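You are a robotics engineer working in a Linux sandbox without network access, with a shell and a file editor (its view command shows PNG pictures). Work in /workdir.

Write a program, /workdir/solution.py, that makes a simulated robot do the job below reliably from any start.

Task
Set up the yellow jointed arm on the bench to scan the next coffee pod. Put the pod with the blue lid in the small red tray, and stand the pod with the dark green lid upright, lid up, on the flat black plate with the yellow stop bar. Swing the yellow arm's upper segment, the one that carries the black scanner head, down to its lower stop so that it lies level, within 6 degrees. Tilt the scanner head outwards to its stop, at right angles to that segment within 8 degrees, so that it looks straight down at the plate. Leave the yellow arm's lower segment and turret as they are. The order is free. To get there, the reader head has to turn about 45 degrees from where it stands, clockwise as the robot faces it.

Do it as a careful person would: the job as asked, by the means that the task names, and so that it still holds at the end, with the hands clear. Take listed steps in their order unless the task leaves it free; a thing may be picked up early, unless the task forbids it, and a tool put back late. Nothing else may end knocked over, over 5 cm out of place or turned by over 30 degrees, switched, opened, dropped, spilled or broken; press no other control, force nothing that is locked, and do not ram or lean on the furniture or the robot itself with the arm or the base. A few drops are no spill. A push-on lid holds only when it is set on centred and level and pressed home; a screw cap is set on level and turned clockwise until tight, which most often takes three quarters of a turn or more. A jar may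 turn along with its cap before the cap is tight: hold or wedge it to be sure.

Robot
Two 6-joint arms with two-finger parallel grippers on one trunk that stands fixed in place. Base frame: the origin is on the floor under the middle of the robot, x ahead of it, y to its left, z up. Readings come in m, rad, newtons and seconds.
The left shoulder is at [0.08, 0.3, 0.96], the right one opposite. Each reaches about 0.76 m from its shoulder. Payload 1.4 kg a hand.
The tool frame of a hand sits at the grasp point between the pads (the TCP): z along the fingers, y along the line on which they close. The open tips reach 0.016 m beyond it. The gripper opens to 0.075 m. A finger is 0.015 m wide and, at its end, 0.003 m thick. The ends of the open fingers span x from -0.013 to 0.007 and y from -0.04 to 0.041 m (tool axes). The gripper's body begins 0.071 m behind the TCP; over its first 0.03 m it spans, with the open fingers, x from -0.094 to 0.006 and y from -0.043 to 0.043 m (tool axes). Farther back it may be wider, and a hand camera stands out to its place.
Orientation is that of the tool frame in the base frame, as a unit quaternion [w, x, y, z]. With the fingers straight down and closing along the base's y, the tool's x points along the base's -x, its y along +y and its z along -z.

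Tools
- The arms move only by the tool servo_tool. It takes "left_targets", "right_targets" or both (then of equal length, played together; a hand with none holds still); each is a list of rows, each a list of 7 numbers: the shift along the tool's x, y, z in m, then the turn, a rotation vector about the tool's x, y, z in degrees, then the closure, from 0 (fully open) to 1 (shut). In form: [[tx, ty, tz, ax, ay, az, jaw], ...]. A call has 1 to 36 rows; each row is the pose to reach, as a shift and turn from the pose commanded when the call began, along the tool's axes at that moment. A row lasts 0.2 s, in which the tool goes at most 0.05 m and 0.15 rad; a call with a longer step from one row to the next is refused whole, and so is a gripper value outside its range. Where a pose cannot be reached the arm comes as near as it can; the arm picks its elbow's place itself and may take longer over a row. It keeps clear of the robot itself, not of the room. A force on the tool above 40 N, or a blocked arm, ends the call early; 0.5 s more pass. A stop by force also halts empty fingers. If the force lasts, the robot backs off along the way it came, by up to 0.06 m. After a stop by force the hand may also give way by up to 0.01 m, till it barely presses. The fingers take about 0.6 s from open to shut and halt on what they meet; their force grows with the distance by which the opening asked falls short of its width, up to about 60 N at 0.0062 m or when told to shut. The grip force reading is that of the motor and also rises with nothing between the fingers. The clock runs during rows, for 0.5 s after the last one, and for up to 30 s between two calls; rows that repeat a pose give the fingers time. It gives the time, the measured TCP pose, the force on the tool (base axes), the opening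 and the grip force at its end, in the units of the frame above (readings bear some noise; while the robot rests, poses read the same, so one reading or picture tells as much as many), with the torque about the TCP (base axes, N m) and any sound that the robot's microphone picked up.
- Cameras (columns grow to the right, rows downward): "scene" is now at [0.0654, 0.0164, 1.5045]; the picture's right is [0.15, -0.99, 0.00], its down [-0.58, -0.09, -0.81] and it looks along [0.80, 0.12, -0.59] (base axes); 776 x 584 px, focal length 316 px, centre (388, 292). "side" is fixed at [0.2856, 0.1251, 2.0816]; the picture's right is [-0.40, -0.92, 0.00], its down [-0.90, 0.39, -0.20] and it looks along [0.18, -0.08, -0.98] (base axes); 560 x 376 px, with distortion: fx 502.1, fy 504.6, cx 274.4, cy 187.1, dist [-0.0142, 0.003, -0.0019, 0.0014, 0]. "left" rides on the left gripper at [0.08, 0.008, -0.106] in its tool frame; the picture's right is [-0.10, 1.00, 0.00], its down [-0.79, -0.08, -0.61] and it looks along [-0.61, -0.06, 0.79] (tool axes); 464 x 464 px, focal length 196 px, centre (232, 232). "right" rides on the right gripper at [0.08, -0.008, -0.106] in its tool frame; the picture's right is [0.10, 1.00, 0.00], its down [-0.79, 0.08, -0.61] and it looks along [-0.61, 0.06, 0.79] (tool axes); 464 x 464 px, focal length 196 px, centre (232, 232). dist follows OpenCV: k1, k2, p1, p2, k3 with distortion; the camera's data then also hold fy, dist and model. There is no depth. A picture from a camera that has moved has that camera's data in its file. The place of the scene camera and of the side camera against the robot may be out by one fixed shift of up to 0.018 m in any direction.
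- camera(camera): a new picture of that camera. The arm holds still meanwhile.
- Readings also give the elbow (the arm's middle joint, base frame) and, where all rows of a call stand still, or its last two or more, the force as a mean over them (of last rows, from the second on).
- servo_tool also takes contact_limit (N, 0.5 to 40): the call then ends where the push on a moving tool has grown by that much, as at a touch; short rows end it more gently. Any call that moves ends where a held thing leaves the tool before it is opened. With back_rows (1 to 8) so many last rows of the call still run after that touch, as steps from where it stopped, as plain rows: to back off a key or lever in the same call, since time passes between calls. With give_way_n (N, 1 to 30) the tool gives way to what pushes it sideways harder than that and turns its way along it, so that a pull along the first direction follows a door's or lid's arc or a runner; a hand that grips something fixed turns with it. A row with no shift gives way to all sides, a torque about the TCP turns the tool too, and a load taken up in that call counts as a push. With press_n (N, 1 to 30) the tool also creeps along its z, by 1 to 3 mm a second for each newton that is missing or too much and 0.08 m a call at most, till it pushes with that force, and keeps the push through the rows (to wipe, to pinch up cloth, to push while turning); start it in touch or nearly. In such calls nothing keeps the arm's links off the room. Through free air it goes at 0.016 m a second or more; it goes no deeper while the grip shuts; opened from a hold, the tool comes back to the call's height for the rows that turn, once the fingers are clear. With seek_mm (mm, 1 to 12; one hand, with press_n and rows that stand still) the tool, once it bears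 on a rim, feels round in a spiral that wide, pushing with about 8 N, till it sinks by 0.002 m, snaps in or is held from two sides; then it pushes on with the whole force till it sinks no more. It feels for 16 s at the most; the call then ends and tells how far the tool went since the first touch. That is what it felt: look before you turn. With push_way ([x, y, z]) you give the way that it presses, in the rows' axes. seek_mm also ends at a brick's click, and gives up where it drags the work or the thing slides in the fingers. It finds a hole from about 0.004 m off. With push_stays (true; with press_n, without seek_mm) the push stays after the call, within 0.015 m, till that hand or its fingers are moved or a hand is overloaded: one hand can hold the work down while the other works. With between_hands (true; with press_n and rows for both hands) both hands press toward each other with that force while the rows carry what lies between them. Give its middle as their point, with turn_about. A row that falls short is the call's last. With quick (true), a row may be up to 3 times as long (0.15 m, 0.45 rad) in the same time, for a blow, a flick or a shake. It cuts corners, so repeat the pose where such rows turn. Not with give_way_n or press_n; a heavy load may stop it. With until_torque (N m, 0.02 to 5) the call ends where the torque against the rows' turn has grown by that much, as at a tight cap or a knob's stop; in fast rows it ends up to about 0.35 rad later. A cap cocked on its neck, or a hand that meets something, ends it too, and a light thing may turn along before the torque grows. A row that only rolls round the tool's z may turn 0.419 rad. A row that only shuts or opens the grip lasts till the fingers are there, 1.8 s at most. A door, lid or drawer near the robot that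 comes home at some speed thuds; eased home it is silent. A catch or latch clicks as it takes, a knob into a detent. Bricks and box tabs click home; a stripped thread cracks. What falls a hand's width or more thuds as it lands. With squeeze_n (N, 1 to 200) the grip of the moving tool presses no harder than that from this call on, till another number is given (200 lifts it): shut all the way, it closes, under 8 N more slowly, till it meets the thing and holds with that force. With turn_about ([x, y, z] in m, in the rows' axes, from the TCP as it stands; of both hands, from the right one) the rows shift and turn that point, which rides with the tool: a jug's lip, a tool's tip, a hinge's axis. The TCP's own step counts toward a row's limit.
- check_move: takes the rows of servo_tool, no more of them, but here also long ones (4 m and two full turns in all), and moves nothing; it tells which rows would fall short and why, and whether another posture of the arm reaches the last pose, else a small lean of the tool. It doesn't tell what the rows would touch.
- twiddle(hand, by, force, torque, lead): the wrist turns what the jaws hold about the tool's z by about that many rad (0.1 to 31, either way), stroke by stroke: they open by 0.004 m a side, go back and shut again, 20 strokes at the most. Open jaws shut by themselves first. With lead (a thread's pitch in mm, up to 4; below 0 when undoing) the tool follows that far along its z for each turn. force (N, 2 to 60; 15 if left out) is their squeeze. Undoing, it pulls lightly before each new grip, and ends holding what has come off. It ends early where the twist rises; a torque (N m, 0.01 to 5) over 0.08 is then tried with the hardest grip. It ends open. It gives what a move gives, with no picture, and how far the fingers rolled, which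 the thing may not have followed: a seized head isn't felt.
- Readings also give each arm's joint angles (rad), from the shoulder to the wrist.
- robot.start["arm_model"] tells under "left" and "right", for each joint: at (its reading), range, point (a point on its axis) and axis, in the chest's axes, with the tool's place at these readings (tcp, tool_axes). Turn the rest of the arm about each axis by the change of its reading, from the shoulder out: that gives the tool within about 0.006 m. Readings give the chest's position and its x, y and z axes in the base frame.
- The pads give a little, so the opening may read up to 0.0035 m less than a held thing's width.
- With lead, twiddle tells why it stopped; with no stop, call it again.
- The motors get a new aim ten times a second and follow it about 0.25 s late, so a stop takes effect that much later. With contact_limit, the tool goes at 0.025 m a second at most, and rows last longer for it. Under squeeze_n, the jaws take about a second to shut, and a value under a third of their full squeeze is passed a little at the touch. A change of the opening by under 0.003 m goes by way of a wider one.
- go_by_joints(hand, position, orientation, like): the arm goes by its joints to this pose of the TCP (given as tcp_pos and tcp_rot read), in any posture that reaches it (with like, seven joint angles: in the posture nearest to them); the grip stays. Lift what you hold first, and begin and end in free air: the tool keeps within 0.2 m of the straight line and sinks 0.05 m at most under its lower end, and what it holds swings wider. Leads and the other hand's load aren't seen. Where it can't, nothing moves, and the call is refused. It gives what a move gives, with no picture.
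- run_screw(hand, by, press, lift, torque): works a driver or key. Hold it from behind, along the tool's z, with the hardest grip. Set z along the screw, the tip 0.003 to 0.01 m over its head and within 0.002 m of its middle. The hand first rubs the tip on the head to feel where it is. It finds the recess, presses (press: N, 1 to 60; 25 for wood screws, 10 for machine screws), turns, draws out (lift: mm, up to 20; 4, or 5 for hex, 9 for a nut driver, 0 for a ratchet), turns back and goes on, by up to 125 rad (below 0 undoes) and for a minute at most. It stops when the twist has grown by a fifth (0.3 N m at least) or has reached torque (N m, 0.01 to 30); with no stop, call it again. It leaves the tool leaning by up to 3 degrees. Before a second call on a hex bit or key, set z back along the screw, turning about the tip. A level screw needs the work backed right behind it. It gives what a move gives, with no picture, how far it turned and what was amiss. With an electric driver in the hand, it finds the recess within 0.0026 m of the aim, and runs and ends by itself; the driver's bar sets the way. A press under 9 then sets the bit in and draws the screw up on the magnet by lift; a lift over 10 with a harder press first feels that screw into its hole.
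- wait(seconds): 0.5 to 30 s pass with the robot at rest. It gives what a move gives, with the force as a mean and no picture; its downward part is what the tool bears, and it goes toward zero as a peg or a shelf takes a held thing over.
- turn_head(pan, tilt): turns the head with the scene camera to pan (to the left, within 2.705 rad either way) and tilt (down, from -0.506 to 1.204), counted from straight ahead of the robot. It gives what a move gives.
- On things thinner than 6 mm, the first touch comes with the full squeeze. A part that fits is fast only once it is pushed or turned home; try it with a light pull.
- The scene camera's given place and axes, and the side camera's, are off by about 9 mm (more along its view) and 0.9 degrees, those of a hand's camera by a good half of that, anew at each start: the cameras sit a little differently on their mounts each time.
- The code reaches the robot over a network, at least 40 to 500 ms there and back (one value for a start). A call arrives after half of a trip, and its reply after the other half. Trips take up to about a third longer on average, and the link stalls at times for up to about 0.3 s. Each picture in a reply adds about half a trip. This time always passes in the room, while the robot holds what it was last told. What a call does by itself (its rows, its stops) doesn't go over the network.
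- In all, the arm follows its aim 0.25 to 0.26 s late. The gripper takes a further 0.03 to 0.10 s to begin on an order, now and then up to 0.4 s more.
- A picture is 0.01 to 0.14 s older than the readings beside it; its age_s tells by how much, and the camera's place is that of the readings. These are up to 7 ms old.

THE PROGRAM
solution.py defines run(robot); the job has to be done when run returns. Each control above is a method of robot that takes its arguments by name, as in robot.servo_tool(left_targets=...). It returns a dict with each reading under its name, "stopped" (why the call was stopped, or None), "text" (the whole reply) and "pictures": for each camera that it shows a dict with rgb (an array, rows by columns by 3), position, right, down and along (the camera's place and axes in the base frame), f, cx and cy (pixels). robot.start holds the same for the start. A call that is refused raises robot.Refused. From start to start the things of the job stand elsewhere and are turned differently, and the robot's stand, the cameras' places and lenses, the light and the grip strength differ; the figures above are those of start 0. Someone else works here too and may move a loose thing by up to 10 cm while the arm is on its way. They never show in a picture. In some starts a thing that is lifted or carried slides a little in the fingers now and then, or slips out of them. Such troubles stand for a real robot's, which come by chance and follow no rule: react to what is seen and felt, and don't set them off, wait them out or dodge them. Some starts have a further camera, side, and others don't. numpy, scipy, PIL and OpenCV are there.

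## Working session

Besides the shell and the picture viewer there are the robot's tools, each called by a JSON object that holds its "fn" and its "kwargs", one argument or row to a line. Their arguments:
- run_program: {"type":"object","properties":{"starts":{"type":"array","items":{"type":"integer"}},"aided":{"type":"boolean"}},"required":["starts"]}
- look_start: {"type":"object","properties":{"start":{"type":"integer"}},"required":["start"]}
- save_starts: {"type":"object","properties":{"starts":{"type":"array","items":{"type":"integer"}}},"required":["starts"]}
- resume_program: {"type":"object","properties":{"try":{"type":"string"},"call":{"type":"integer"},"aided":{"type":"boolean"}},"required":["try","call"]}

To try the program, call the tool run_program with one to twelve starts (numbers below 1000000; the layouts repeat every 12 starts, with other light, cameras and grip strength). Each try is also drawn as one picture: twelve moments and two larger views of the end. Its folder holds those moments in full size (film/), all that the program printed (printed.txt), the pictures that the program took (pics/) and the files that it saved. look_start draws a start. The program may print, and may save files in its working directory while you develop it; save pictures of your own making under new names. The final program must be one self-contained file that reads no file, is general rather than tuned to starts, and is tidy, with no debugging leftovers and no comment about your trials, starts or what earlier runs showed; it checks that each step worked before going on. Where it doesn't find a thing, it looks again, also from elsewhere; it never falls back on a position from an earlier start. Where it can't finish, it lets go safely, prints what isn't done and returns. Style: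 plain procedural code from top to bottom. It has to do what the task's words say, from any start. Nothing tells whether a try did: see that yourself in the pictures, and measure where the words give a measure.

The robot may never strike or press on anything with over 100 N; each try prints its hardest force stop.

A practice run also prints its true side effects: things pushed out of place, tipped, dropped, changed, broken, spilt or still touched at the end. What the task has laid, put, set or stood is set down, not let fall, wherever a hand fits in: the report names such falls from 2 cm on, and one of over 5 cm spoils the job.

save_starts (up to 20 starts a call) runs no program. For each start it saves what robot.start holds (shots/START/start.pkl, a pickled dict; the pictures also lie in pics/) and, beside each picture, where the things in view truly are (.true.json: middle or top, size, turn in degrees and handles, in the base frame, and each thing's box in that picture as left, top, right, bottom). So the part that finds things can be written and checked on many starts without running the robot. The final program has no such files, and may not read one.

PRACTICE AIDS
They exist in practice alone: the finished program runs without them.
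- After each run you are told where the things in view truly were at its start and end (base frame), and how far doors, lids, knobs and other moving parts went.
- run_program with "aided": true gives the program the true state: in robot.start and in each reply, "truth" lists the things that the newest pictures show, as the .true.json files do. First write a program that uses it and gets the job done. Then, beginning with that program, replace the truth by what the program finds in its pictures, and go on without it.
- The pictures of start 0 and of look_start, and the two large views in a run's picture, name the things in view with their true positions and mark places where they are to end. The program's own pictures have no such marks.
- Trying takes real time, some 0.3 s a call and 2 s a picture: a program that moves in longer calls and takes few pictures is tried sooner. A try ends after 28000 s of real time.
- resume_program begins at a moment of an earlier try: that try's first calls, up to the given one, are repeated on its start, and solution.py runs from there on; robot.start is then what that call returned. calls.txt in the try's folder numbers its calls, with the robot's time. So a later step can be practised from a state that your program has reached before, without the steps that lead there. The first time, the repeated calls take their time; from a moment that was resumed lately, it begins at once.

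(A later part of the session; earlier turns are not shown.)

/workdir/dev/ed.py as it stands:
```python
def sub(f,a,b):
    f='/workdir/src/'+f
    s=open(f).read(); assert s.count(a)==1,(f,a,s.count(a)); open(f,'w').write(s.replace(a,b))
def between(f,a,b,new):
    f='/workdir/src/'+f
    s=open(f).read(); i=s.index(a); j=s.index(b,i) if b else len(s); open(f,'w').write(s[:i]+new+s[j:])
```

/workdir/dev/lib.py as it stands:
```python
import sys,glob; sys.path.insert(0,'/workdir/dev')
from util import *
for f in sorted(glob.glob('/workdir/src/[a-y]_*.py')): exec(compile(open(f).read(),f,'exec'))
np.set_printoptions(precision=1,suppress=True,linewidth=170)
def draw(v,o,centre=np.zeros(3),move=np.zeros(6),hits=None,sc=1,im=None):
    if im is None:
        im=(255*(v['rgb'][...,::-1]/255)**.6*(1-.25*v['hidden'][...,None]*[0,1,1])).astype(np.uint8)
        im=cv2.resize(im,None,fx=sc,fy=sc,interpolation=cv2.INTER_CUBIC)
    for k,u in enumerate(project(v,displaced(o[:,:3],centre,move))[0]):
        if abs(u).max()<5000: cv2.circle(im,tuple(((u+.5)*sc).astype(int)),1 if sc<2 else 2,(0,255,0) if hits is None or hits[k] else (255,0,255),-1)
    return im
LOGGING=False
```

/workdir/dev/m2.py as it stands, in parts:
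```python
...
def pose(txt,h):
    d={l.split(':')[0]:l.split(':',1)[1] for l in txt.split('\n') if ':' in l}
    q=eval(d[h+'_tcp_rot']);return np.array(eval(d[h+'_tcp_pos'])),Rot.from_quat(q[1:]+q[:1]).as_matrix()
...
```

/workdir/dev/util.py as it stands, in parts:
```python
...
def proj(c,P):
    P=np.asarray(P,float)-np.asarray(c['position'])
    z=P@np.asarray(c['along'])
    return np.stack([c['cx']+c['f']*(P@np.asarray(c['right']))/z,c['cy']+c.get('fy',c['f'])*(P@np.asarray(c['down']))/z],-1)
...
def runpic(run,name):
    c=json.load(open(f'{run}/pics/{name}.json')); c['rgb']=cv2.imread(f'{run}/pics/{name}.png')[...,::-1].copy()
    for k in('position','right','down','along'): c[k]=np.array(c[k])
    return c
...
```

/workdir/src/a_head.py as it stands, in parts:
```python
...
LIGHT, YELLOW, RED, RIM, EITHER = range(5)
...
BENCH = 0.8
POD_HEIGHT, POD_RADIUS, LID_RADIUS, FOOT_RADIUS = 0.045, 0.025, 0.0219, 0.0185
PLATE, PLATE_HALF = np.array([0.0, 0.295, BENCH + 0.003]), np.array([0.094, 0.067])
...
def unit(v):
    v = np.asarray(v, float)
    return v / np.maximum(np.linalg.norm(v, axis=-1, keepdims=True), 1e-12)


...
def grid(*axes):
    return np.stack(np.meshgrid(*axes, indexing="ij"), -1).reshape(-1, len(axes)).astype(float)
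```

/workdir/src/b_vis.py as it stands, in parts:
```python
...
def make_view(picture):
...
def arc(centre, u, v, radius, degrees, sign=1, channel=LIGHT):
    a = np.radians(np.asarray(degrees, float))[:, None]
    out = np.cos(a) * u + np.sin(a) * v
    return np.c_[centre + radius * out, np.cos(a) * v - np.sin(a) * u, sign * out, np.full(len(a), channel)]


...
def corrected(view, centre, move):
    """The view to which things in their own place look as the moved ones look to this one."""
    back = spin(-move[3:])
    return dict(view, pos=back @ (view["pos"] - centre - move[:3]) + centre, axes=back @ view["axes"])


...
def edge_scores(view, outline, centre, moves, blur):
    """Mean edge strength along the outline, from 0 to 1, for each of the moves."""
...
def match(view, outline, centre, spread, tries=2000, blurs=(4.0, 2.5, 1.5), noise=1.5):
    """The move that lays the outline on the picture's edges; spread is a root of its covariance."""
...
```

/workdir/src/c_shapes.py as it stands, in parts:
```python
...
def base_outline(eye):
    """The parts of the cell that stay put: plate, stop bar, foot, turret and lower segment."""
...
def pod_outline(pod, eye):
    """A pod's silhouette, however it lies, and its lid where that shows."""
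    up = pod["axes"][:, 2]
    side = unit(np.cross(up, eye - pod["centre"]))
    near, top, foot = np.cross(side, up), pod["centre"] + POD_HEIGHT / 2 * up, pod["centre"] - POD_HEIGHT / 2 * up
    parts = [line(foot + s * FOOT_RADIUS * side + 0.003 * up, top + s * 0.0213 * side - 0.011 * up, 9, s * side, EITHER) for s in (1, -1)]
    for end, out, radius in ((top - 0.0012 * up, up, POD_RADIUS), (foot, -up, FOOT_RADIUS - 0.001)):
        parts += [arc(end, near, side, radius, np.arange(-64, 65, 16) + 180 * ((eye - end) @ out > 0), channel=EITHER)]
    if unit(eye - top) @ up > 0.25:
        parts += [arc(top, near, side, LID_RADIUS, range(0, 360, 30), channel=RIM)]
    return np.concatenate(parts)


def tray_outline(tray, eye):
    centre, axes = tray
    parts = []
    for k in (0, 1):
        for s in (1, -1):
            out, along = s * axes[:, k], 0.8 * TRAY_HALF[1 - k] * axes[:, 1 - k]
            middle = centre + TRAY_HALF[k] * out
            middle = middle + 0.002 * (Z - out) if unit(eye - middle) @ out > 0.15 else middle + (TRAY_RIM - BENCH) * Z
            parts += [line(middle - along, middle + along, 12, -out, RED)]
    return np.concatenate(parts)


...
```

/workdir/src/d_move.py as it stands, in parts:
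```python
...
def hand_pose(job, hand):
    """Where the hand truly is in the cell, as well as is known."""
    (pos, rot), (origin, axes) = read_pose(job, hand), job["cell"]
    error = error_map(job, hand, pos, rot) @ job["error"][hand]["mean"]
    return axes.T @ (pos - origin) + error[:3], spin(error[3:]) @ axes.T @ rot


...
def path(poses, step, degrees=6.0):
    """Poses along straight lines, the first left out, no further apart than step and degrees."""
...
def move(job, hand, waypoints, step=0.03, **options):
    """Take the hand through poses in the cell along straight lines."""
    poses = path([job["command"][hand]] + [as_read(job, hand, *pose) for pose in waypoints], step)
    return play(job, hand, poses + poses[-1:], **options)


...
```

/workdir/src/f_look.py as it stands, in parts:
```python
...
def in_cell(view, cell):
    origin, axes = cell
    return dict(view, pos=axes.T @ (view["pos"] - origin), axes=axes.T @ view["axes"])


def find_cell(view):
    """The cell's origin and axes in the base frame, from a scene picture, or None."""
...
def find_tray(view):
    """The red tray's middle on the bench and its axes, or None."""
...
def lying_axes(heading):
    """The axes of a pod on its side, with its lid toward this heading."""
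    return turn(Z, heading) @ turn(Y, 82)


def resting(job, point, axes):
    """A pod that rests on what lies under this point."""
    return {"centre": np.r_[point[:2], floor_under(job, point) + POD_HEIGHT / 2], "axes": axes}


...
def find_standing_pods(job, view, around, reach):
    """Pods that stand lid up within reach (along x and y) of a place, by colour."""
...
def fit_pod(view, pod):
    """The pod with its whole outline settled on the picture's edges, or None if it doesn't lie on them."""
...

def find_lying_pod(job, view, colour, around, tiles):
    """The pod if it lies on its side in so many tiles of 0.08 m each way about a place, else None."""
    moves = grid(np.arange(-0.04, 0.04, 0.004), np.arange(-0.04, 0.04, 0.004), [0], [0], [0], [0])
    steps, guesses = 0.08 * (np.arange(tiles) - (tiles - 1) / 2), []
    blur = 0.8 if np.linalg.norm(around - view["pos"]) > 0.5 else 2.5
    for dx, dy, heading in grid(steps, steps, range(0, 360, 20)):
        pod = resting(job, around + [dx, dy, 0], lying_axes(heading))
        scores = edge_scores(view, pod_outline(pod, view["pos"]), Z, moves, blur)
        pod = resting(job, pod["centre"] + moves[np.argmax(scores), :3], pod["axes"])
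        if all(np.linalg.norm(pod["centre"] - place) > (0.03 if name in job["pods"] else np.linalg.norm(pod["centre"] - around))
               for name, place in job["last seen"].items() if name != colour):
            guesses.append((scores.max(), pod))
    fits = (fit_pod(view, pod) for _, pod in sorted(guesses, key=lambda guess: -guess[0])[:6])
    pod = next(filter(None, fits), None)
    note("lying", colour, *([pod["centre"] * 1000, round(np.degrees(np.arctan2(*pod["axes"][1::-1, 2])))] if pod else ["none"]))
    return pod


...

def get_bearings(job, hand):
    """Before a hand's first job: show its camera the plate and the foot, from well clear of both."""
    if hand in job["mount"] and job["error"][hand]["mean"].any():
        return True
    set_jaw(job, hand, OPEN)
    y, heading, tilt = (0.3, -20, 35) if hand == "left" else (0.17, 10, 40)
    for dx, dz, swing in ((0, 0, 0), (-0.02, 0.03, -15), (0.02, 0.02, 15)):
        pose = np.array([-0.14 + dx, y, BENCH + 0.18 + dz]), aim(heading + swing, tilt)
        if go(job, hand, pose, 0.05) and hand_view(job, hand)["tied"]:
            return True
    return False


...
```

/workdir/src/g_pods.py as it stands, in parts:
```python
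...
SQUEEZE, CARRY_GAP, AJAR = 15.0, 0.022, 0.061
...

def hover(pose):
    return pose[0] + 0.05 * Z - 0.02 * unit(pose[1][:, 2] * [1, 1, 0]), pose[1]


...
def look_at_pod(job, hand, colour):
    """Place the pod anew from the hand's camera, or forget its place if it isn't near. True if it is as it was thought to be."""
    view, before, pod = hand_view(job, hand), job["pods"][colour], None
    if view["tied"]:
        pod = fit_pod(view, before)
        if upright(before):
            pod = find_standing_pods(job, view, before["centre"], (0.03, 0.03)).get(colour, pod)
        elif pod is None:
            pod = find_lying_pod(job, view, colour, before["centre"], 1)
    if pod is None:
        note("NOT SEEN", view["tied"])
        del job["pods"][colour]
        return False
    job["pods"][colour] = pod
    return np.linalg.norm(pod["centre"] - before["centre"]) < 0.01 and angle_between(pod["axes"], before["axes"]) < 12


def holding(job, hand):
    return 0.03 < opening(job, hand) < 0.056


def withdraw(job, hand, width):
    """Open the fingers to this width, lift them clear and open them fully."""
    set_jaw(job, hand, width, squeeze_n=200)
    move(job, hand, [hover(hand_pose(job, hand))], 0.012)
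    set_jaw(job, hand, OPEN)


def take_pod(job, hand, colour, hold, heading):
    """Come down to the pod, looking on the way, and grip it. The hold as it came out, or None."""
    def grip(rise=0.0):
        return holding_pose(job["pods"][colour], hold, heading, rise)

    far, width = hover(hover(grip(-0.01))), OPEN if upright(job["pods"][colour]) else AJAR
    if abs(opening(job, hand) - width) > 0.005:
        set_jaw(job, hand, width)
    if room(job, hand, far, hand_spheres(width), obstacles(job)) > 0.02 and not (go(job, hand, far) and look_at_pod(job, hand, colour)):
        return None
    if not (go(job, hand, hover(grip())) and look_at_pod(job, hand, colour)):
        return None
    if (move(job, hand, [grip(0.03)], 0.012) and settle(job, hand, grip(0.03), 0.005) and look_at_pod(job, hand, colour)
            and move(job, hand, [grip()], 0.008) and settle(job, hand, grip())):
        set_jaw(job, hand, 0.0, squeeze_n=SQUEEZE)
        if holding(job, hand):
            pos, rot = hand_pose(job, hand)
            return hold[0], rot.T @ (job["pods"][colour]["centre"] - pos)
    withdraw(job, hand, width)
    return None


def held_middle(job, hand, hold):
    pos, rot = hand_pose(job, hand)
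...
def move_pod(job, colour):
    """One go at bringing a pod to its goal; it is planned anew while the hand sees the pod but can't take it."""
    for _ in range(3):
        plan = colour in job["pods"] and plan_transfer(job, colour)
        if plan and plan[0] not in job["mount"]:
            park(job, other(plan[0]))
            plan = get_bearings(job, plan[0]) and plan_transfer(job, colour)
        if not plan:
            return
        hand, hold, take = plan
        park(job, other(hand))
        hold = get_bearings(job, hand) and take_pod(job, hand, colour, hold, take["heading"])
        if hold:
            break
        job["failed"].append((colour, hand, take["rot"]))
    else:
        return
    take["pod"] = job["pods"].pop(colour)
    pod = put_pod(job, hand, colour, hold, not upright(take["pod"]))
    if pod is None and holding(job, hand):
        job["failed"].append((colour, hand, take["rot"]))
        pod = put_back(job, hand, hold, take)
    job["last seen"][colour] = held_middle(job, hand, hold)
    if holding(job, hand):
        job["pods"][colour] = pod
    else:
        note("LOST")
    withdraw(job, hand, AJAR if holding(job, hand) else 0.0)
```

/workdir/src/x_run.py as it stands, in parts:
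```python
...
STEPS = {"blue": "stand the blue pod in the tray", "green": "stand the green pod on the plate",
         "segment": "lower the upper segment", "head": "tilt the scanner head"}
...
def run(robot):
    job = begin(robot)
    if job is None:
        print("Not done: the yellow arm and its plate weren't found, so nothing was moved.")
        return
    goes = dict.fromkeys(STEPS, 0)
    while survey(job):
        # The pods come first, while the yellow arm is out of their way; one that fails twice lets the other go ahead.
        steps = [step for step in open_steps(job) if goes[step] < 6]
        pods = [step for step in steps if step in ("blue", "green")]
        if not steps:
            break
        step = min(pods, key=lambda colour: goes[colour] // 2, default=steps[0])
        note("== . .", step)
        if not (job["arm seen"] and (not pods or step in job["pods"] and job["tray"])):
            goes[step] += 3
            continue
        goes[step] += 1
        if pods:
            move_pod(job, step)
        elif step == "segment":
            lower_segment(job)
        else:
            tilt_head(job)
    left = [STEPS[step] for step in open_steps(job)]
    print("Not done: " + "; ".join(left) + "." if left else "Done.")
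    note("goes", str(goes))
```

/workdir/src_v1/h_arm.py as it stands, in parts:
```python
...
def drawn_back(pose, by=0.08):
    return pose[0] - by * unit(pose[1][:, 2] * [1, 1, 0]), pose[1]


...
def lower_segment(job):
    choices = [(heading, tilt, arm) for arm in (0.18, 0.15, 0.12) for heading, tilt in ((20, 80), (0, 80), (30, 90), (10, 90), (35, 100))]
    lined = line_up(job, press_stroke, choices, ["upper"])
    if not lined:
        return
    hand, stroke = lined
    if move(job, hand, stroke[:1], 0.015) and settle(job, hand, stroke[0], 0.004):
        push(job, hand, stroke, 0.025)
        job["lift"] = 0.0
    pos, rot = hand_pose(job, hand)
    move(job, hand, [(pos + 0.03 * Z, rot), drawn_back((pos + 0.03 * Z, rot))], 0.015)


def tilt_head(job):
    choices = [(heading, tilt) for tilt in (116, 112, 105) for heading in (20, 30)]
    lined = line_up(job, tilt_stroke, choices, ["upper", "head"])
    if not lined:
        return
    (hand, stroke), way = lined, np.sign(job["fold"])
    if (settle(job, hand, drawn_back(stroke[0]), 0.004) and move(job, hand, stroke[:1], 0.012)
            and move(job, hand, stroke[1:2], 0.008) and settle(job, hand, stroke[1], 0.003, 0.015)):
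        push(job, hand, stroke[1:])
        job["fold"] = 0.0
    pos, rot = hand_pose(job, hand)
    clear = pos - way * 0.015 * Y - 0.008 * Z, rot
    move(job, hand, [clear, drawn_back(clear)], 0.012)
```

{"fn": "run_program", "kwargs": {
  "starts": [1,4,7,10],
  "aided": true
}}

```text
start 1: the program ran to its end; ended at 220 s after 161 calls; force stops 0; side effects: pod tipped; picture: runs/015_start1/film.png
truly, at the start (base frame, m): rejected decaf pod middle [0.568, 0.148, 0.825], turned -77.0 degrees; reject tray top [0.52, 0.3, 0.803], turned 90.0 degrees; coffee pod middle [0.444, 0.045, 0.822], turned 124.0 degrees; reading nest top [0.512, 0.165, 0.803], turned 90.0 degrees; yellow arm upper segment middle [0.506, -0.02, 1.224], turned to 30.0 degrees (shut 0.0, open 60.0); reader head middle [0.509, 0.124, 1.282], turned to 45.0 degrees (shut 0.0, open 45.0); reject tray middle [0.52, 0.3, 0.825], turned 90.0 degrees; leak tester lid middle [0.495, 0.45, 0.896], turned to -0.0 degrees (shut 0.0, open 105.0); leak tester catch middle [0.571, 0.45, 0.879], turned to 0.0 degrees (shut 0.0, open 90.0); yellow arm turret middle [0.503, -0.13, 0.912], turned to -0.0 degrees (shut 0.0, open -70.0); rear case flap middle [0.443, -0.478, 1.026], turned to 104.0 degrees (shut 0.0, open 150.0); leak test button middle [0.613, 0.5, 0.866], slid to -0.0 (shut 0.0, open 0.004); read button middle [0.601, -0.17, 0.84], slid to -0.0 (shut 0.0, open 0.004); yellow arm lower segment middle [0.51, -0.108, 1.053], turned to -0.0 degrees (shut 0.0, open -20.0); right case flap middle [0.63, -0.353, 1.032], turned to 98.0 degrees (shut 0.0, open 150.0); shipping case middle [0.63, -0.478, 0.886], turned 90.0 degrees
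truly, at the end (base frame, m): rejected decaf pod middle [0.495, 0.302, 0.826], turned 69.0 degrees; reject tray top [0.52, 0.3, 0.803], turned 90.0 degrees; coffee pod middle [0.65, -0.045, 0.822], turned -73.0 degrees; reading nest top [0.512, 0.165, 0.803], turned 90.0 degrees; yellow arm upper segment middle [0.506, -0.02, 1.224], turned to 30.0 degrees (shut 0.0, open 60.0); reader head middle [0.509, 0.124, 1.282], turned to 45.0 degrees (shut 0.0, open 45.0); rear case flap middle [0.443, -0.478, 1.026], turned to 104.0 degrees (shut 0.0, open 150.0); leak tester lid middle [0.495, 0.45, 0.896], turned to -0.0 degrees (shut 0.0, open 105.0); reject tray middle [0.52, 0.3, 0.825], turned 90.0 degrees; yellow arm turret middle [0.503, -0.13, 0.912], turned to -0.0 degrees (shut 0.0, open -70.0); yellow arm lower segment middle [0.51, -0.108, 1.053], turned to -0.0 degrees (shut 0.0, open -20.0); leak tester catch middle [0.571, 0.45, 0.879], turned to 0.0 degrees (shut 0.0, open 90.0); right case flap middle [0.63, -0.353, 1.032], turned to 98.0 degrees (shut 0.0, open 150.0); read button middle [0.601, -0.17, 0.84], slid to -0.0 (shut 0.0, open 0.004); leak test button middle [0.613, 0.5, 0.866], slid to -0.0 (shut 0.0, open 0.004); shipping case middle [0.63, -0.478, 0.886], turned 90.0 degrees
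truly, parts that move: yellow arm upper segment turns from 0 (shut) to 60 (open) degrees: 30 at the start, 30 to 30 on the way, 30 at the end; reader head turns from 0 (shut) to 45 (open) degrees: 45 at the start, 45 to 45 on the way, 45 at the end; leak tester lid turns from 0 (shut) to 105 (open) degrees: -0 at the start, -0 to -0 on the way, -0 at the end; leak tester catch turns from 0 (shut) to 90 (open) degrees: 0 at the start, 0 to 0 on the way, 0 at the end; yellow arm turret turns from 0 (shut) to -70 (open) degrees: -0 at the start, -0 to -0 on the way, -0 at the end; rear case flap turns from 0 (shut) to 150 (open) degrees: 104 at the start, 104 to 104 on the way, 104 at the end; leak test button slides from 0 (shut) to 4 (open) mm: -0 at the start, -0 to -0 on the way, -0 at the end; read button slides from 0 (shut) to 4 (open) mm: -0 at the start, -0 to -0 on the way, -0 at the end

start 4: the program ran to its end; ended at 158 s after 122 calls; force stops 1, the hardest at 40 N; side effects: reject tipped; rejected decaf pod was let fall 5 cm into its place; picture: runs/015_start4/film.png
truly, at the start (base frame, m): rejected decaf pod middle [0.483, 0.126, 0.825], turned 174.0 degrees; reject tray top [0.619, 0.267, 0.805], turned 93.0 degrees; coffee pod middle [0.516, -0.077, 0.822], turned 59.0 degrees; reading nest top [0.512, 0.115, 0.803], turned 90.0 degrees; yellow arm upper segment middle [0.506, -0.07, 1.224], turned to 30.0 degrees (shut 0.0, open 60.0); reader head middle [0.509, 0.074, 1.282], turned to 45.0 degrees (shut 0.0, open 45.0); leak tester lid middle [0.495, 0.4, 0.896], turned to -0.0 degrees (shut 0.0, open 105.0); yellow arm turret middle [0.503, -0.18, 0.912], turned to -0.0 degrees (shut 0.0, open -70.0); read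 button middle [0.601, -0.22, 0.84], slid to -0.0 (shut 0.0, open 0.004); reject tray middle [0.619, 0.266, 0.827], turned 93.0 degrees; yellow arm lower segment middle [0.51, -0.158, 1.053], turned to -0.0 degrees (shut 0.0, open -20.0); leak test button middle [0.613, 0.45, 0.866], slid to -0.0 (shut 0.0, open 0.004); rear case flap middle [0.443, -0.528, 1.026], turned to 104.0 degrees (shut 0.0, open 150.0); right case flap middle [0.63, -0.403, 1.032], turned to 98.0 degrees (shut 0.0, open 150.0); shipping case middle [0.63, -0.528, 0.886], turned 90.0 degrees; check scale middle [0.522, 0.605, 0.809], turned 90.0 degrees
truly, at the end (base frame, m): rejected decaf pod middle [0.638, 0.296, 0.828], turned -38.0 degrees; reject tray top [0.619, 0.267, 0.805], turned 93.0 degrees; coffee pod middle [0.51, 0.116, 0.825], turned 59.0 degrees; reading nest top [0.512, 0.115, 0.803], turned 90.0 degrees; yellow arm upper segment middle [0.506, -0.07, 1.224], turned to 30.0 degrees (shut 0.0, open 60.0); reader head middle [0.509, 0.074, 1.282], turned to 45.0 degrees (shut 0.0, open 45.0); leak tester lid middle [0.495, 0.4, 0.896], turned to -0.0 degrees (shut 0.0, open 105.0); rear case flap middle [0.443, -0.528, 1.026], turned to 104.0 degrees (shut 0.0, open 150.0); yellow arm turret middle [0.503, -0.18, 0.912], turned to -0.0 degrees (shut 0.0, open -70.0); yellow arm lower segment middle [0.51, -0.158, 1.053], turned to -0.0 degrees (shut 0.0, open -20.0); leak tester catch middle [0.571, 0.4, 0.879], turned to 0.0 degrees (shut 0.0, open 90.0); right case flap middle [0.63, -0.403, 1.032], turned to 98.0 degrees (shut 0.0, open 150.0); leak test button middle [0.613, 0.45, 0.866], slid to -0.0 (shut 0.0, open 0.004); read button middle [0.601, -0.22, 0.84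], slid to -0.0 (shut 0.0, open 0.004); reject tray middle [0.619, 0.266, 0.827], turned 93.0 degrees; check scale middle [0.522, 0.605, 0.809], turned 90.0 degrees
truly, parts that move: yellow arm upper segment turns from 0 (shut) to 60 (open) degrees: 30 at the start, 30 to 30 on the way, 30 at the end; reader head turns from 0 (shut) to 45 (open) degrees: 45 at the start, 45 to 45 on the way, 45 at the end; leak tester lid turns from 0 (shut) to 105 (open) degrees: -0 at the start, -0 to -0 on the way, -0 at the end; yellow arm turret turns from 0 (shut) to -70 (open) degrees: -0 at the start, -0 to -0 on the way, -0 at the end; read button slides from 0 (shut) to 4 (open) mm: -0 at the start, -0 to -0 on the way, -0 at the end; yellow arm lower segment turns from 0 (shut) to -20 (open) degrees: -0 at the start, -0 to -0 on the way, -0 at the end; leak test button slides from 0 (shut) to 4 (open) mm: -0 at the start, -0 to -0 on the way, -0 at the end; rear case flap turns from 0 (shut) to 150 (open) degrees: 104 at the start, 104 to 104 on the way, 104 at the end

start 7: the program ran to its end; ended at 178 s after 117 calls; force stops 0; side effects: reject tipped; reject on the floor; reject was dropped, not set down; picture: runs/015_start7/film.png
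truly, at the start (base frame, m): rejected decaf pod middle [0.538, 0.025, 0.825], turned 4.0 degrees; reject tray top [0.608, 0.125, 0.805], turned -92.0 degrees; coffee pod middle [0.624, -0.09, 0.822], turned -83.0 degrees; reading nest top [0.612, 0.015, 0.803], turned 90.0 degrees; yellow arm upper segment middle [0.606, -0.17, 1.224], turned to 30.0 degrees (shut 0.0, open 60.0); reader head middle [0.609, -0.026, 1.282], turned to 45.0 degrees (shut 0.0, open 45.0); leak tester lid middle [0.595, 0.3, 0.896], turned to -0.0 degrees (shut 0.0, open 105.0); yellow arm turret middle [0.603, -0.28, 0.912], turned to -0.0 degrees (shut 0.0, open -70.0); leak tester catch middle [0.671, 0.3, 0.879], turned to 0.0 degrees (shut 0.0, open 90.0); yellow arm lower segment middle [0.61, -0.258, 1.053], turned to -0.0 degrees (shut 0.0, open -20.0); reject tray middle [0.608, 0.126, 0.827], turned -92.0 degrees; check scale middle [0.622, 0.505, 0.809], turned 90.0 degrees; leak test button middle [0.713, 0.35, 0.866], slid to -0.0 (shut 0.0, open 0.004); rear case flap middle [0.543, -0.628, 1.026], turned to 104.0 degrees (shut 0.0, open 150.0); right case flap middle [0.73, -0.503, 1.032], turned to 98.0 degrees (shut 0.0, open 150.0); check scale tare button middle [0.722, 0.563, 0.819], slid to -0.0 (shut 0.0, open 0.002)
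truly, at the end (base frame, m): rejected decaf pod middle [0.253, 0.534, 0.022], turned -149.0 degrees; reject tray top [0.608, 0.125, 0.805], turned -92.0 degrees; coffee pod middle [0.59, -0.003, 0.825], turned -76.0 degrees; reading nest top [0.612, 0.015, 0.803], turned 90.0 degrees; yellow arm upper segment middle [0.606, -0.17, 1.224], turned to 30.0 degrees (shut 0.0, open 60.0); reader head middle [0.609, -0.026, 1.282], turned to 45.0 degrees (shut 0.0, open 45.0); leak tester lid middle [0.595, 0.3, 0.896], turned to -0.0 degrees (shut 0.0, open 105.0); yellow arm turret middle [0.603, -0.28, 0.912], turned to -0.0 degrees (shut 0.0, open -70.0); yellow arm lower segment middle [0.61, -0.258, 1.053], turned to -0.0 degrees (shut 0.0, open -20.0); rear case flap middle [0.543, -0.628, 1.026], turned to 104.0 degrees (shut 0.0, open 150.0); leak tester catch middle [0.671, 0.3, 0.879], turned to 0.0 degrees (shut 0.0, open 90.0); reject tray middle [0.608, 0.126, 0.827], turned -92.0 degrees; check scale middle [0.622, 0.505, 0.809], turned 90.0 degrees
truly, parts that move: yellow arm upper segment turns from 0 (shut) to 60 (open) degrees: 30 at the start, 30 to 30 on the way, 30 at the end; reader head turns from 0 (shut) to 45 (open) degrees: 45 at the start, 45 to 45 on the way, 45 at the end; leak tester lid turns from 0 (shut) to 105 (open) degrees: -0 at the start, -0 to -0 on the way, -0 at the end; yellow arm turret turns from 0 (shut) to -70 (open) degrees: -0 at the start, -0 to -0 on the way, -0 at the end; leak tester catch turns from 0 (shut) to 90 (open) degrees: 0 at the start, 0 to 0 on the way, 0 at the end; yellow arm lower segment turns from 0 (shut) to -20 (open) degrees: -0 at the start, -0 to -0 on the way, -0 at the end; leak test button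 slides from 0 (shut) to 4 (open) mm: -0 at the start, -0 to -0 on the way, -0 at the end; rear case flap turns from 0 (shut) to 150 (open) degrees: 104 at the start, 104 to 104 on the way, 104 at the end

start 10: the program ran to its end; ended at 216 s after 183 calls; force stops 0; side effects: pod tipped; picture: runs/015_start10/film.png
truly, at the start (base frame, m): rejected decaf pod middle [0.584, 0.142, 0.825], turned 144.0 degrees; reject tray top [0.57, 0.25, 0.803], turned 90.0 degrees; coffee pod middle [0.595, -0.081, 0.822], turned -66.0 degrees; reading nest top [0.562, 0.115, 0.803], turned 90.0 degrees; yellow arm upper segment middle [0.556, -0.07, 1.224], turned to 30.0 degrees (shut 0.0, open 60.0); reader head middle [0.559, 0.074, 1.282], turned to 45.0 degrees (shut 0.0, open 45.0); leak tester lid middle [0.545, 0.4, 0.896], turned to -0.0 degrees (shut 0.0, open 105.0); reject tray middle [0.57, 0.25, 0.825], turned 90.0 degrees; yellow arm turret middle [0.553, -0.18, 0.912], turned to -0.0 degrees (shut 0.0, open -70.0); leak tester catch middle [0.621, 0.4, 0.879], turned to 0.0 degrees (shut 0.0, open 90.0); read button middle [0.651, -0.22, 0.84], slid to -0.0 (shut 0.0, open 0.004); yellow arm lower segment middle [0.56, -0.158, 1.053], turned to -0.0 degrees (shut 0.0, open -20.0); rear case flap middle [0.493, -0.528, 1.026], turned to 104.0 degrees (shut 0.0, open 150.0); leak test button middle [0.663, 0.45, 0.866], slid to -0.0 (shut 0.0, open 0.004); right case flap middle [0.68, -0.403, 1.032], turned to 98.0 degrees (shut 0.0, open 150.0); check scale middle [0.572, 0.605, 0.809], turned 90.0 degrees
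truly, at the end (base frame, m): rejected decaf pod middle [0.575, 0.254, 0.826], turned 134.0 degrees; reject tray top [0.57, 0.25, 0.803], turned 90.0 degrees; coffee pod middle [0.527, 0.065, 0.825], turned -88.0 degrees; reading nest top [0.562, 0.115, 0.803], turned 90.0 degrees; yellow arm upper segment middle [0.556, -0.07, 1.224], turned to 30.0 degrees (shut 0.0, open 60.0); reader head middle [0.559, 0.074, 1.282], turned to 45.0 degrees (shut 0.0, open 45.0); leak tester lid middle [0.545, 0.4, 0.896], turned to -0.0 degrees (shut 0.0, open 105.0); rear case flap middle [0.493, -0.528, 1.026], turned to 104.0 degrees (shut 0.0, open 150.0); yellow arm turret middle [0.553, -0.18, 0.912], turned to -0.0 degrees (shut 0.0, open -70.0); yellow arm lower segment middle [0.56, -0.158, 1.053], turned to -0.0 degrees (shut 0.0, open -20.0); reject tray middle [0.57, 0.25, 0.825], turned 90.0 degrees; leak tester catch middle [0.621, 0.4, 0.879], turned to 0.0 degrees (shut 0.0, open 90.0); leak test button middle [0.663, 0.45, 0.866], slid to -0.0 (shut 0.0, open 0.004); right case flap middle [0.68, -0.403, 1.032], turned to 98.0 degrees (shut 0.0, open 150.0); read button middle [0.651, -0.22, 0.84], slid to -0.0 (shut 0.0, open 0.004); check scale middle [0.572, 0.605, 0.809], turned 90.0 degrees
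truly, parts that move: yellow arm upper segment turns from 0 (shut) to 60 (open) degrees: 30 at the start, 30 to 30 on the way, 30 at the end; reader head turns from 0 (shut) to 45 (open) degrees: 45 at the start, 45 to 45 on the way, 45 at the end; leak tester lid turns from 0 (shut) to 105 (open) degrees: -0 at the start, -0 to -0 on the way, -0 at the end; yellow arm turret turns from 0 (shut) to -70 (open) degrees: -0 at the start, -0 to -0 on the way, -0 at the end; leak tester catch turns from 0 (shut) to 90 (open) degrees: 0 at the start, 0 to 0 on the way, 0 at the end; read button slides from 0 (shut) to 4 (open) mm: -0 at the start, -0 to -0 on the way, -0 at the end; yellow arm lower segment turns from 0 (shut) to -20 (open) degrees: -0 at the start, -0 to -0 on the way, -0 at the end; rear case flap turns from 0 (shut) to 150 (open) degrees: 104 at the start, 104 to 104 on the way, 104 at the end
```

```bash
cd /workdir && cat > dev/sum.sh <<'E'
#!/bin/sh
# compact story of a run
for d in "$@"; do echo "#### $d"; grep -E "^==|^plan|^stroke|^arm|SHORT|STOP|RESYNC|NOT SEEN|LOST|^down|tray shift|FAIL|^lying|^goes" $d/notes.txt | uniq | awk '/^arm/{printf "[%s %s] ",$2,$4; next} /^==/{printf "\n%s: ",$4; next} {gsub(/left hand would fall short: /,""); gsub(/right hand would fall short: /,""); gsub(/\(1 is at the shoulder\)/,""); gsub(/plan (blue|green) /,""); gsub(/\.[0-9],/,""); gsub(/\.[0-9]\]/,"]"); gsub(/tray shift/,"tray"); printf "%s | ", substr($0,1,70)}'; echo; done
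E
dev/sum.sh runs/015_*
```

```text
#### runs/015_start1
[30.2 44.5] 
blue: left 35  -20 70 17 17 True | left 35  -30 70 17 17 True | LOST | [30.3 44.3] 
blue: left 15  -90 -50 15 13 True | tray [0 0 0] | down [-0 1 0] | [30.2 44.5] 
green: left 35  -30 -30 17 17 True | LOST | lying green none | [30.3 44.2] lying green none | 
green: lying green none | [30.2 44.3] lying green none | 
green: lying green none | [30.1 44.1] lying green none | 
segment: 
#### runs/015_start10
[30.0 44.6] 
blue: left 35  -60 60 15 14 True | LOST | lying blue [-7 285 825] -76 | [30.0 44.4] 
blue: left 90 axial 30 30 8 8 False | down [-0 0 1] | lying blue [-22 283 825] -148 | [30.0 44.3] 
green: none | lying blue [-22 283 825] -148 | [30.0 44.4] 
green: none | lying blue [-22 283 825] -148 | [30.0 44.4] 
blue: left 45  0 0 11 8 True | tray [0 0 0] | down [3 -0 2] | [30.0 44.5] 
green: left 55  -30 -20 5 17 True | LOST | lying green [-32 244 825] 170 | [30.0 44.5] 
green: left -40  -180 -130 12 17 True | lying green none | NOT SEEN True | lying green [-32 244 825] 170 | [30.0 44.4] 
green: left -40  -180 -130 12 17 True | lying green none | NOT SEEN True | lying green [-32 244 825] 170 | [30.0 44.3] 
green: left -40  -180 -130 12 17 True | lying green none | NOT SEEN True | lying green [-32 244 825] 170 | [30.0 44.3] 
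segment: 
#### runs/015_start4
[30.4 44.7] 
blue: left 35  -20 50 17 9 True | left 35  -20 60 17 9 True | LOST | play left 6 [-0 0 -6] 0.0 STOP stopped in row 6 (left hand): the force | lying blue [128 477 827] -1 | [30.4 44.8] 
blue: none | lying blue [129 477 826] 0 | [30.4 44.7] 
green: left 40  -70 -70 17 17 True | RESYNC | LOST | lying blue [130 478 826] 0 | [30.4 44.7] 
green: left 35  -30 -30 17 17 True | down [-0 -0 -0] | lying blue [129 478 826] 0 | [30.4 44.7] 
blue: none | lying blue [130 478 826] 0 | [30.4 44.8] 
blue: none | lying blue [129 477 827] 0 | [30.4 44.7] 
blue: none | lying blue [129 478 826] 0 | [30.4 44.7] 
blue: none | lying blue [130 478 826] 0 | [30.4 44.7] 
segment: 
#### runs/015_start7
[30.3 44.2] 
blue: left 30  -60 -50 8 10 True | LOST | lying blue none | [30.1 44.1] lying blue none | 
blue: lying blue none | [30.2 44.2] lying blue none | 
green: right 40  30 30 17 17 True | down [0 -0 0] | lying blue none | [30.3 44.0] lying blue none | 
blue: lying blue none | [30.1 44.2] lying blue none | 
segment: 
```

```bash
cd /workdir && grep -n -B7 -A3 "STOP" runs/015_start4/notes.txt | cut -c1-250; grep -n -B9 -m1 "NOT SEEN" runs/015_start10/notes.txt | cut -c1-100; cat > /tmp/m.py <<'E'
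exec(open('/workdir/dev/lib.py').read())
import os
def last(r,kind,k=-1):
    n=sorted(os.path.basename(f)[:-4] for f in glob.glob(r+'/pics/*_'+kind+'.png'))[k]; return runpic(r,n)
c=last('runs/015_start1','scene'); uv=proj(c,[0.58,0.03,0.82]).astype(int)
ims=[cv2.resize(c['rgb'][uv[1]-58:uv[1]+58,uv[0]-70:uv[0]+70,::-1],(560,464),interpolation=cv2.INTER_CUBIC),last('runs/015_start10','left')['rgb'][...,::-1]]
cv2.imwrite('v/a.png',np.hstack(ims))
E
python /tmp/m.py
```

```text
52-play left 10 [-8.3, 1.8, -3.2] 0.0483
53-play left 2 [-12.6, 1.2, -4.2] 0.0543
54-play left 4 [-12.1, 1.6, -4.9] 0.0329
55-play left 2 [-9.6, 1.3, -3.1] 0.0076
56-settle 0 [-1.2, 1.0, -3.2] lead [0.0, 0.0, 0.0]
57-LOST
58-play left 4 [3.7, -0.4, 0.7] 0.0
59:play left 6 [-0.7, 0.4, -6.3] 0.0 STOP stopped in row 6 (left hand): the force on the tool passed its limit at 40 N (the readings are from after the stop); the commanded pose is now the measured one
60-play left 4 [8.2, -1.8, 2.9] 0.0747
61-go left [-249.1, 514.6, 990.0] tries 0 lack 0.0 ends [-53.0, 121.0]
62-play left 13 [2.1, 0.6, 3.3] 0.0747
259-hand left 142 152 [2.2, 4.3, -2.9] [0.4, 0.0, -0.5] sd [0.4, 0.9, 0.7]
260-whole [-30.7, 244.5, 824.9] 170 0.52 0.64
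261-whole [-32.8, 248.6, 825.9] 179 0.58 0.59
262-whole [-34.0, 240.8, 825.8] 161 0.52 0.56
263-whole [-58.9, 248.8, 825.2] -18 0.44 0.41
264-whole [-40.3, 237.3, 825.8] 143 0.5 0.44
265-whole [-46.9, 249.7, 825.5] 78 0.53 0.39
266-whole [-58.7, 249.0, 825.2] 3 0.42 0.35
267-lying green none
268:NOT SEEN True
```

View /workdir/v/a.png

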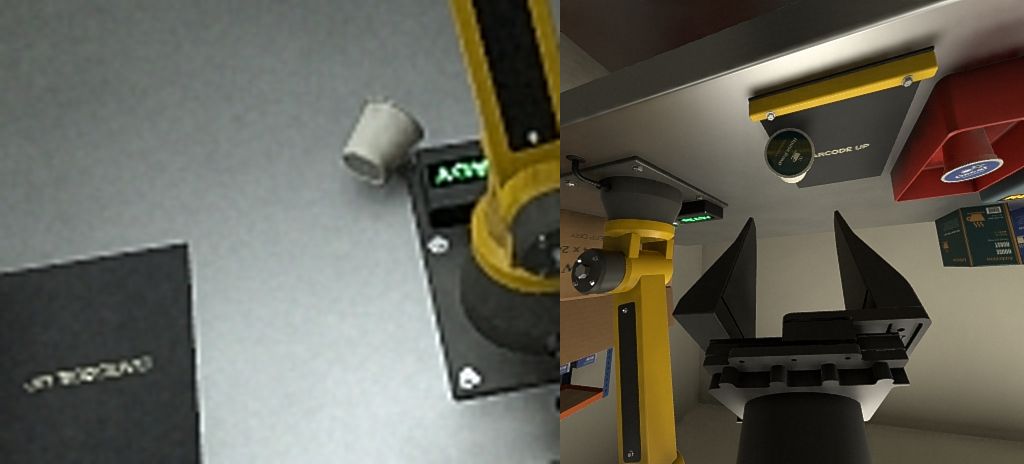

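```bash
cd /workdir && python - <<'E'
exec(open('dev/ed.py').read())
between('c_shapes.py','    if unit(eye - top) @ up > 0.25:','def tray_outline','''    if unit(eye - top) @ up < 0.25:
        return np.concatenate(parts)
    outline = np.concatenate(parts)
    rays = eye - outline[:, :3]
    in_lid_plane = outline[:, :3] + rays * ((top - outline[:, :3]) @ up / (rays @ up))[:, None]
    clear = (np.linalg.norm(in_lid_plane - top, axis=1) > POD_RADIUS + 0.001) | ((top - outline[:, :3]) @ up < 0.002)
    return np.r_[outline[clear], arc(top, near, side, LID_RADIUS, range(0, 360, 20), channel=RIM)]


''')
between('f_look.py','def find_lying_pod','def get_bearings','''def find_lying_pod(job, view, colour, around, reach):
    """The pod if it lies on its side within reach (along x and y) of a place, else None."""
    moves, guesses = grid(np.arange(-0.04, 0.04, 0.004), np.arange(-0.04, 0.04, 0.004), [0], [0], [0], [0]), []
    blur = 0.8 if np.linalg.norm(around - view["pos"]) > 0.5 else 2.5
    for dx, dy, heading in grid(*(np.arange(0.04 - half, half, 0.08) for half in reach), range(0, 360, 20)):
        pod = resting(job, around + [dx, dy, 0], lying_axes(heading))
        scores = edge_scores(view, pod_outline(pod, view["pos"]), Z, moves, blur)
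        pod = resting(job, pod["centre"] + moves[np.argmax(scores), :3], pod["axes"])
        far = {name: np.linalg.norm(pod["centre"] - place) for name, place in job["last seen"].items()}
        if all(far[name] > (0.03 if name in job["pods"] else far[colour]) for name in far if name != colour):
            guesses.append((scores.max(), pod))
    fits = (fit_pod(view, pod) for _, pod in sorted(guesses, key=lambda guess: -guess[0])[:6])
    pod = next(filter(None, fits), None)
    note("lying", colour, *([pod["centre"] * 1000, round(np.degrees(np.arctan2(*pod["axes"][1::-1, 2])))] if pod else ["none"]))
    return pod


def take_in(job, view):
    """Add what the view shows of the loose things that are still missing. True if none is missing now."""
    bench = np.array([0.08, 0.25, BENCH]), (0.2, 0.36)
    job["tray"] = job["tray"] or find_tray(view)
    job["pods"] = {**find_standing_pods(job, view, *bench), **job["pods"]}
    for colour in sorted(("blue", "green"), key=lambda name: name not in job["pods"]):
        pod = job["pods"].get(colour) or colour in job["last seen"] and find_lying_pod(job, view, colour, *bench)
        if pod:
            job["pods"][colour], job["last seen"][colour] = pod, pod["centre"]
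    return bool(job["tray"]) and len(job["pods"]) == 2


''')
f='g_pods.py'
sub(f,'find_lying_pod(job, view, colour, before["centre"], 1)','find_lying_pod(job, view, colour, before["centre"], (0.04, 0.04))')
sub(f,'''def hover(pose):
    return pose[0] + 0.05 * Z - 0.02 * unit(pose[1][:, 2] * [1, 1, 0]), pose[1]''','''def hover(pose, rise=0.05):
    return pose[0] + rise * (Z - 0.4 * unit(pose[1][:, 2] * [1, 1, 0])), pose[1]''')
sub(f,'hover(hover(grip(-0.01)))','hover(grip(), 0.09)')
sub(f,'def withdraw(job, hand, width):','def withdraw(job, hand, width, rise=0.05):')
sub(f,'move(job, hand, [hover(hand_pose(job, hand))], 0.012)','move(job, hand, [hover(hand_pose(job, hand), rise)], 0.012)')
between(f,'    if holding(job, hand):\n        job["pods"][colour] = pod',None,'''    if holding(job, hand):
        job["pods"][colour] = pod
        withdraw(job, hand, AJAR)
    else:
        note("LOST")
        withdraw(job, hand, 0.0, 0.02)
    return True
''')
sub(f,'''        if not plan:
            return
        hand, hold, take = plan''','''        if not plan:
            return attempt > 0
        hand, hold, take = plan''')
sub(f,'''    for _ in range(3):
        plan = colour in''','''    for attempt in range(3):
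        plan = colour in''')
sub(f,'''    else:
        return
''','''    else:
        return True
''')
sub(f,'''it is planned anew while the hand sees the pod but can't take it."""''','''it is planned anew while the hand sees the pod but can't take it.
    False if there is no way to try."""''')
between('x_run.py','        if not (job["arm seen"] and (not pods','    left = [STEPS','''        if not job["arm seen"]:
            tried = False
        elif pods:
            tried = bool(job["tray"]) and move_pod(job, step)
        else:
            tried = lower_segment(job) if step == "segment" else tilt_head(job)
        goes[step] += 1 if tried else 2
''')
f='h_arm.py'
sub(f,'''    if not lined:
        return
    hand, stroke''','''    if not lined:
        return False
    hand, stroke''')
sub(f,'''    if not lined:
        return
    (hand''','''    if not lined:
        return False
    (hand''')
sub(f,'''drawn_back((pos + 0.03 * Z, rot))], 0.015)
''','''drawn_back((pos + 0.03 * Z, rot))], 0.015)
    return True
''')
sub(f,'''[clear, drawn_back(clear)], 0.012)
''','''[clear, drawn_back(clear)], 0.012)
    return True
''')
E
./build.sh; cat > dev/s7.py <<'E'
# false lying pods on pictures that have none; lid scores of true and false standing pods
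exec(open('/workdir/dev/lib.py').read())
import time,os
N=[]
def note(*a): N.append(a)
for r in sorted(glob.glob('runs/009_*')+glob.glob('runs/010_*')):
    names=sorted(os.path.basename(f)[:-4] for f in glob.glob(r+'/pics/*_scene.png'))
    cell=find_cell(make_view(runpic(r,names[1])));o=''
    for n in (names[2],names[-1]):
        v=in_cell(make_view(runpic(r,n)),cell);f=match(v,base_outline(v['pos']),v['pos'],np.diag([0.012]*3+[0.015]*3),1500,noise=1.0);v=corrected(v,v['pos'],f['move'])
        job={'tray':None,'pods':{},'last seen':{}};N.clear();take_in(job,v)
        o+=' lids '+' '.join('%.2f/%d'%a[2:4] for a in N if a[0]=='lid');N.clear()
        job['pods']={'a':job['pods']['blue'],'b':job['pods']['green']};job['last seen']={k:p['centre'] for k,p in job['pods'].items()};job['last seen']['blue']=PLATE
        t0=time.time();p=find_lying_pod(job,v,'blue',np.array([0.08,0.25,BENCH]),(0.2,0.36))
        w=max((a for a in N if a[0]=='whole'),key=lambda a:a[3]+a[4]);o+=' | %s %s %.2f %.2f %.0fs'%('FALSE' if p else '',w[1][:2].round(),w[3],w[4],time.time()-t0)
    print(r[-7:],o)
E
python dev/s7.py
```

```text
1266 solution.py
start24  lids 0.74/23 0.71/24 0.50/18 0.49/19 0.46/16 0.41/11 | FALSE [101.  37.] 0.78 0.60 4s lids 0.86/24 0.78/24 0.49/19 0.45/17 0.41/17 0.41/14 | FALSE [100.  38.] 0.81 0.60 4s
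start25  lids 0.83/24 0.59/17 0.57/24 0.51/19 0.50/16 0.48/16 | FALSE [141. -30.] 0.78 0.61 4s lids 0.85/24 0.62/24 0.58/17 0.49/14 0.46/16 0.41/18 | FALSE [141. -30.] 0.78 0.61 4s
start29  lids 0.89/24 0.66/24 0.46/17 0.45/17 0.44/19 0.38/11 | FALSE [74. 38.] 0.83 0.57 4s lids 0.88/24 0.79/24 0.45/17 0.44/17 0.38/13 0.38/10 | FALSE [100.  40.] 0.75 0.55 4s
start30  lids 0.86/24 0.62/24 0.53/18 0.48/18 0.47/17 0.41/11 | FALSE [99. 39.] 0.81 0.60 4s lids 0.84/24 0.73/24 0.47/17 0.46/18 0.40/11 0.39/18 | FALSE [99. 38.] 0.81 0.59 4s
start33  lids 0.84/24 0.72/24 0.51/18 0.51/18 0.50/17 0.47/14 | FALSE [145. -34.] 0.72 0.60 4s lids 0.85/24 0.75/24 0.50/18 0.49/18 0.46/17 0.42/19 | FALSE [99. 38.] 0.83 0.60 4s
start35  lids 0.88/24 0.72/24 0.50/14 0.48/19 0.43/14 0.39/11 | FALSE [100.  37.] 0.81 0.59 4s lids 0.84/24 0.81/24 0.50/14 0.42/13 0.39/11 0.37/15 | FALSE [133. -31.] 0.81 0.60 4s
start38  lids 0.88/24 0.76/24 0.46/18 0.46/17 0.45/16 0.39/13 | FALSE [80. 45.] 0.75 0.52 4s lids 0.85/24 0.78/24 0.46/16 0.45/17 0.39/13 0.38/17 | FALSE [80. 45.] 0.72 0.51 4s
start39  lids 0.83/24 0.69/24 0.49/16 0.43/19 0.42/15 0.39/13 | FALSE [100.  40.] 0.78 0.54 4s lids 0.85/24 0.83/24 0.48/17 0.43/19 0.38/10 0.38/12 | FALSE [100.  40.] 0.75 0.53 4s
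start40  lids 0.80/24 0.52/18 0.45/17 0.44/15 0.41/13 0.40/24 | FALSE [98. 40.] 0.81 0.55 4s lids 0.75/24 0.63/24 0.46/15 0.44/18 0.41/20 0.39/17 | FALSE [99. 39.] 0.81 0.56 4s
start43  lids 0.90/24 0.72/24 0.45/17 0.42/15 0.42/12 0.41/13 | FALSE [100.  35.] 0.76 0.55 5s lids 0.87/24 0.83/24 0.47/18 0.44/11 0.40/12 0.39/17 | FALSE [100.  35.] 0.80 0.55 6s
start44  lids 0.78/24 0.67/24 0.52/18 0.45/18 0.45/20 0.39/13 | FALSE [79. 45.] 0.72 0.59 6s lids 0.80/24 0.76/24 0.47/21 0.45/18 0.39/15 0.38/11 | FALSE [79. 45.] 0.72 0.58 5s
start46  lids 0.85/24 0.67/24 0.53/16 0.45/17 0.45/15 0.40/12 | FALSE [100.  39.] 0.89 0.57 4s lids 0.79/24 0.79/24 0.52/17 0.46/16 0.44/15 0.41/17 | FALSE [100.  39.] 0.86 0.57 4s
```

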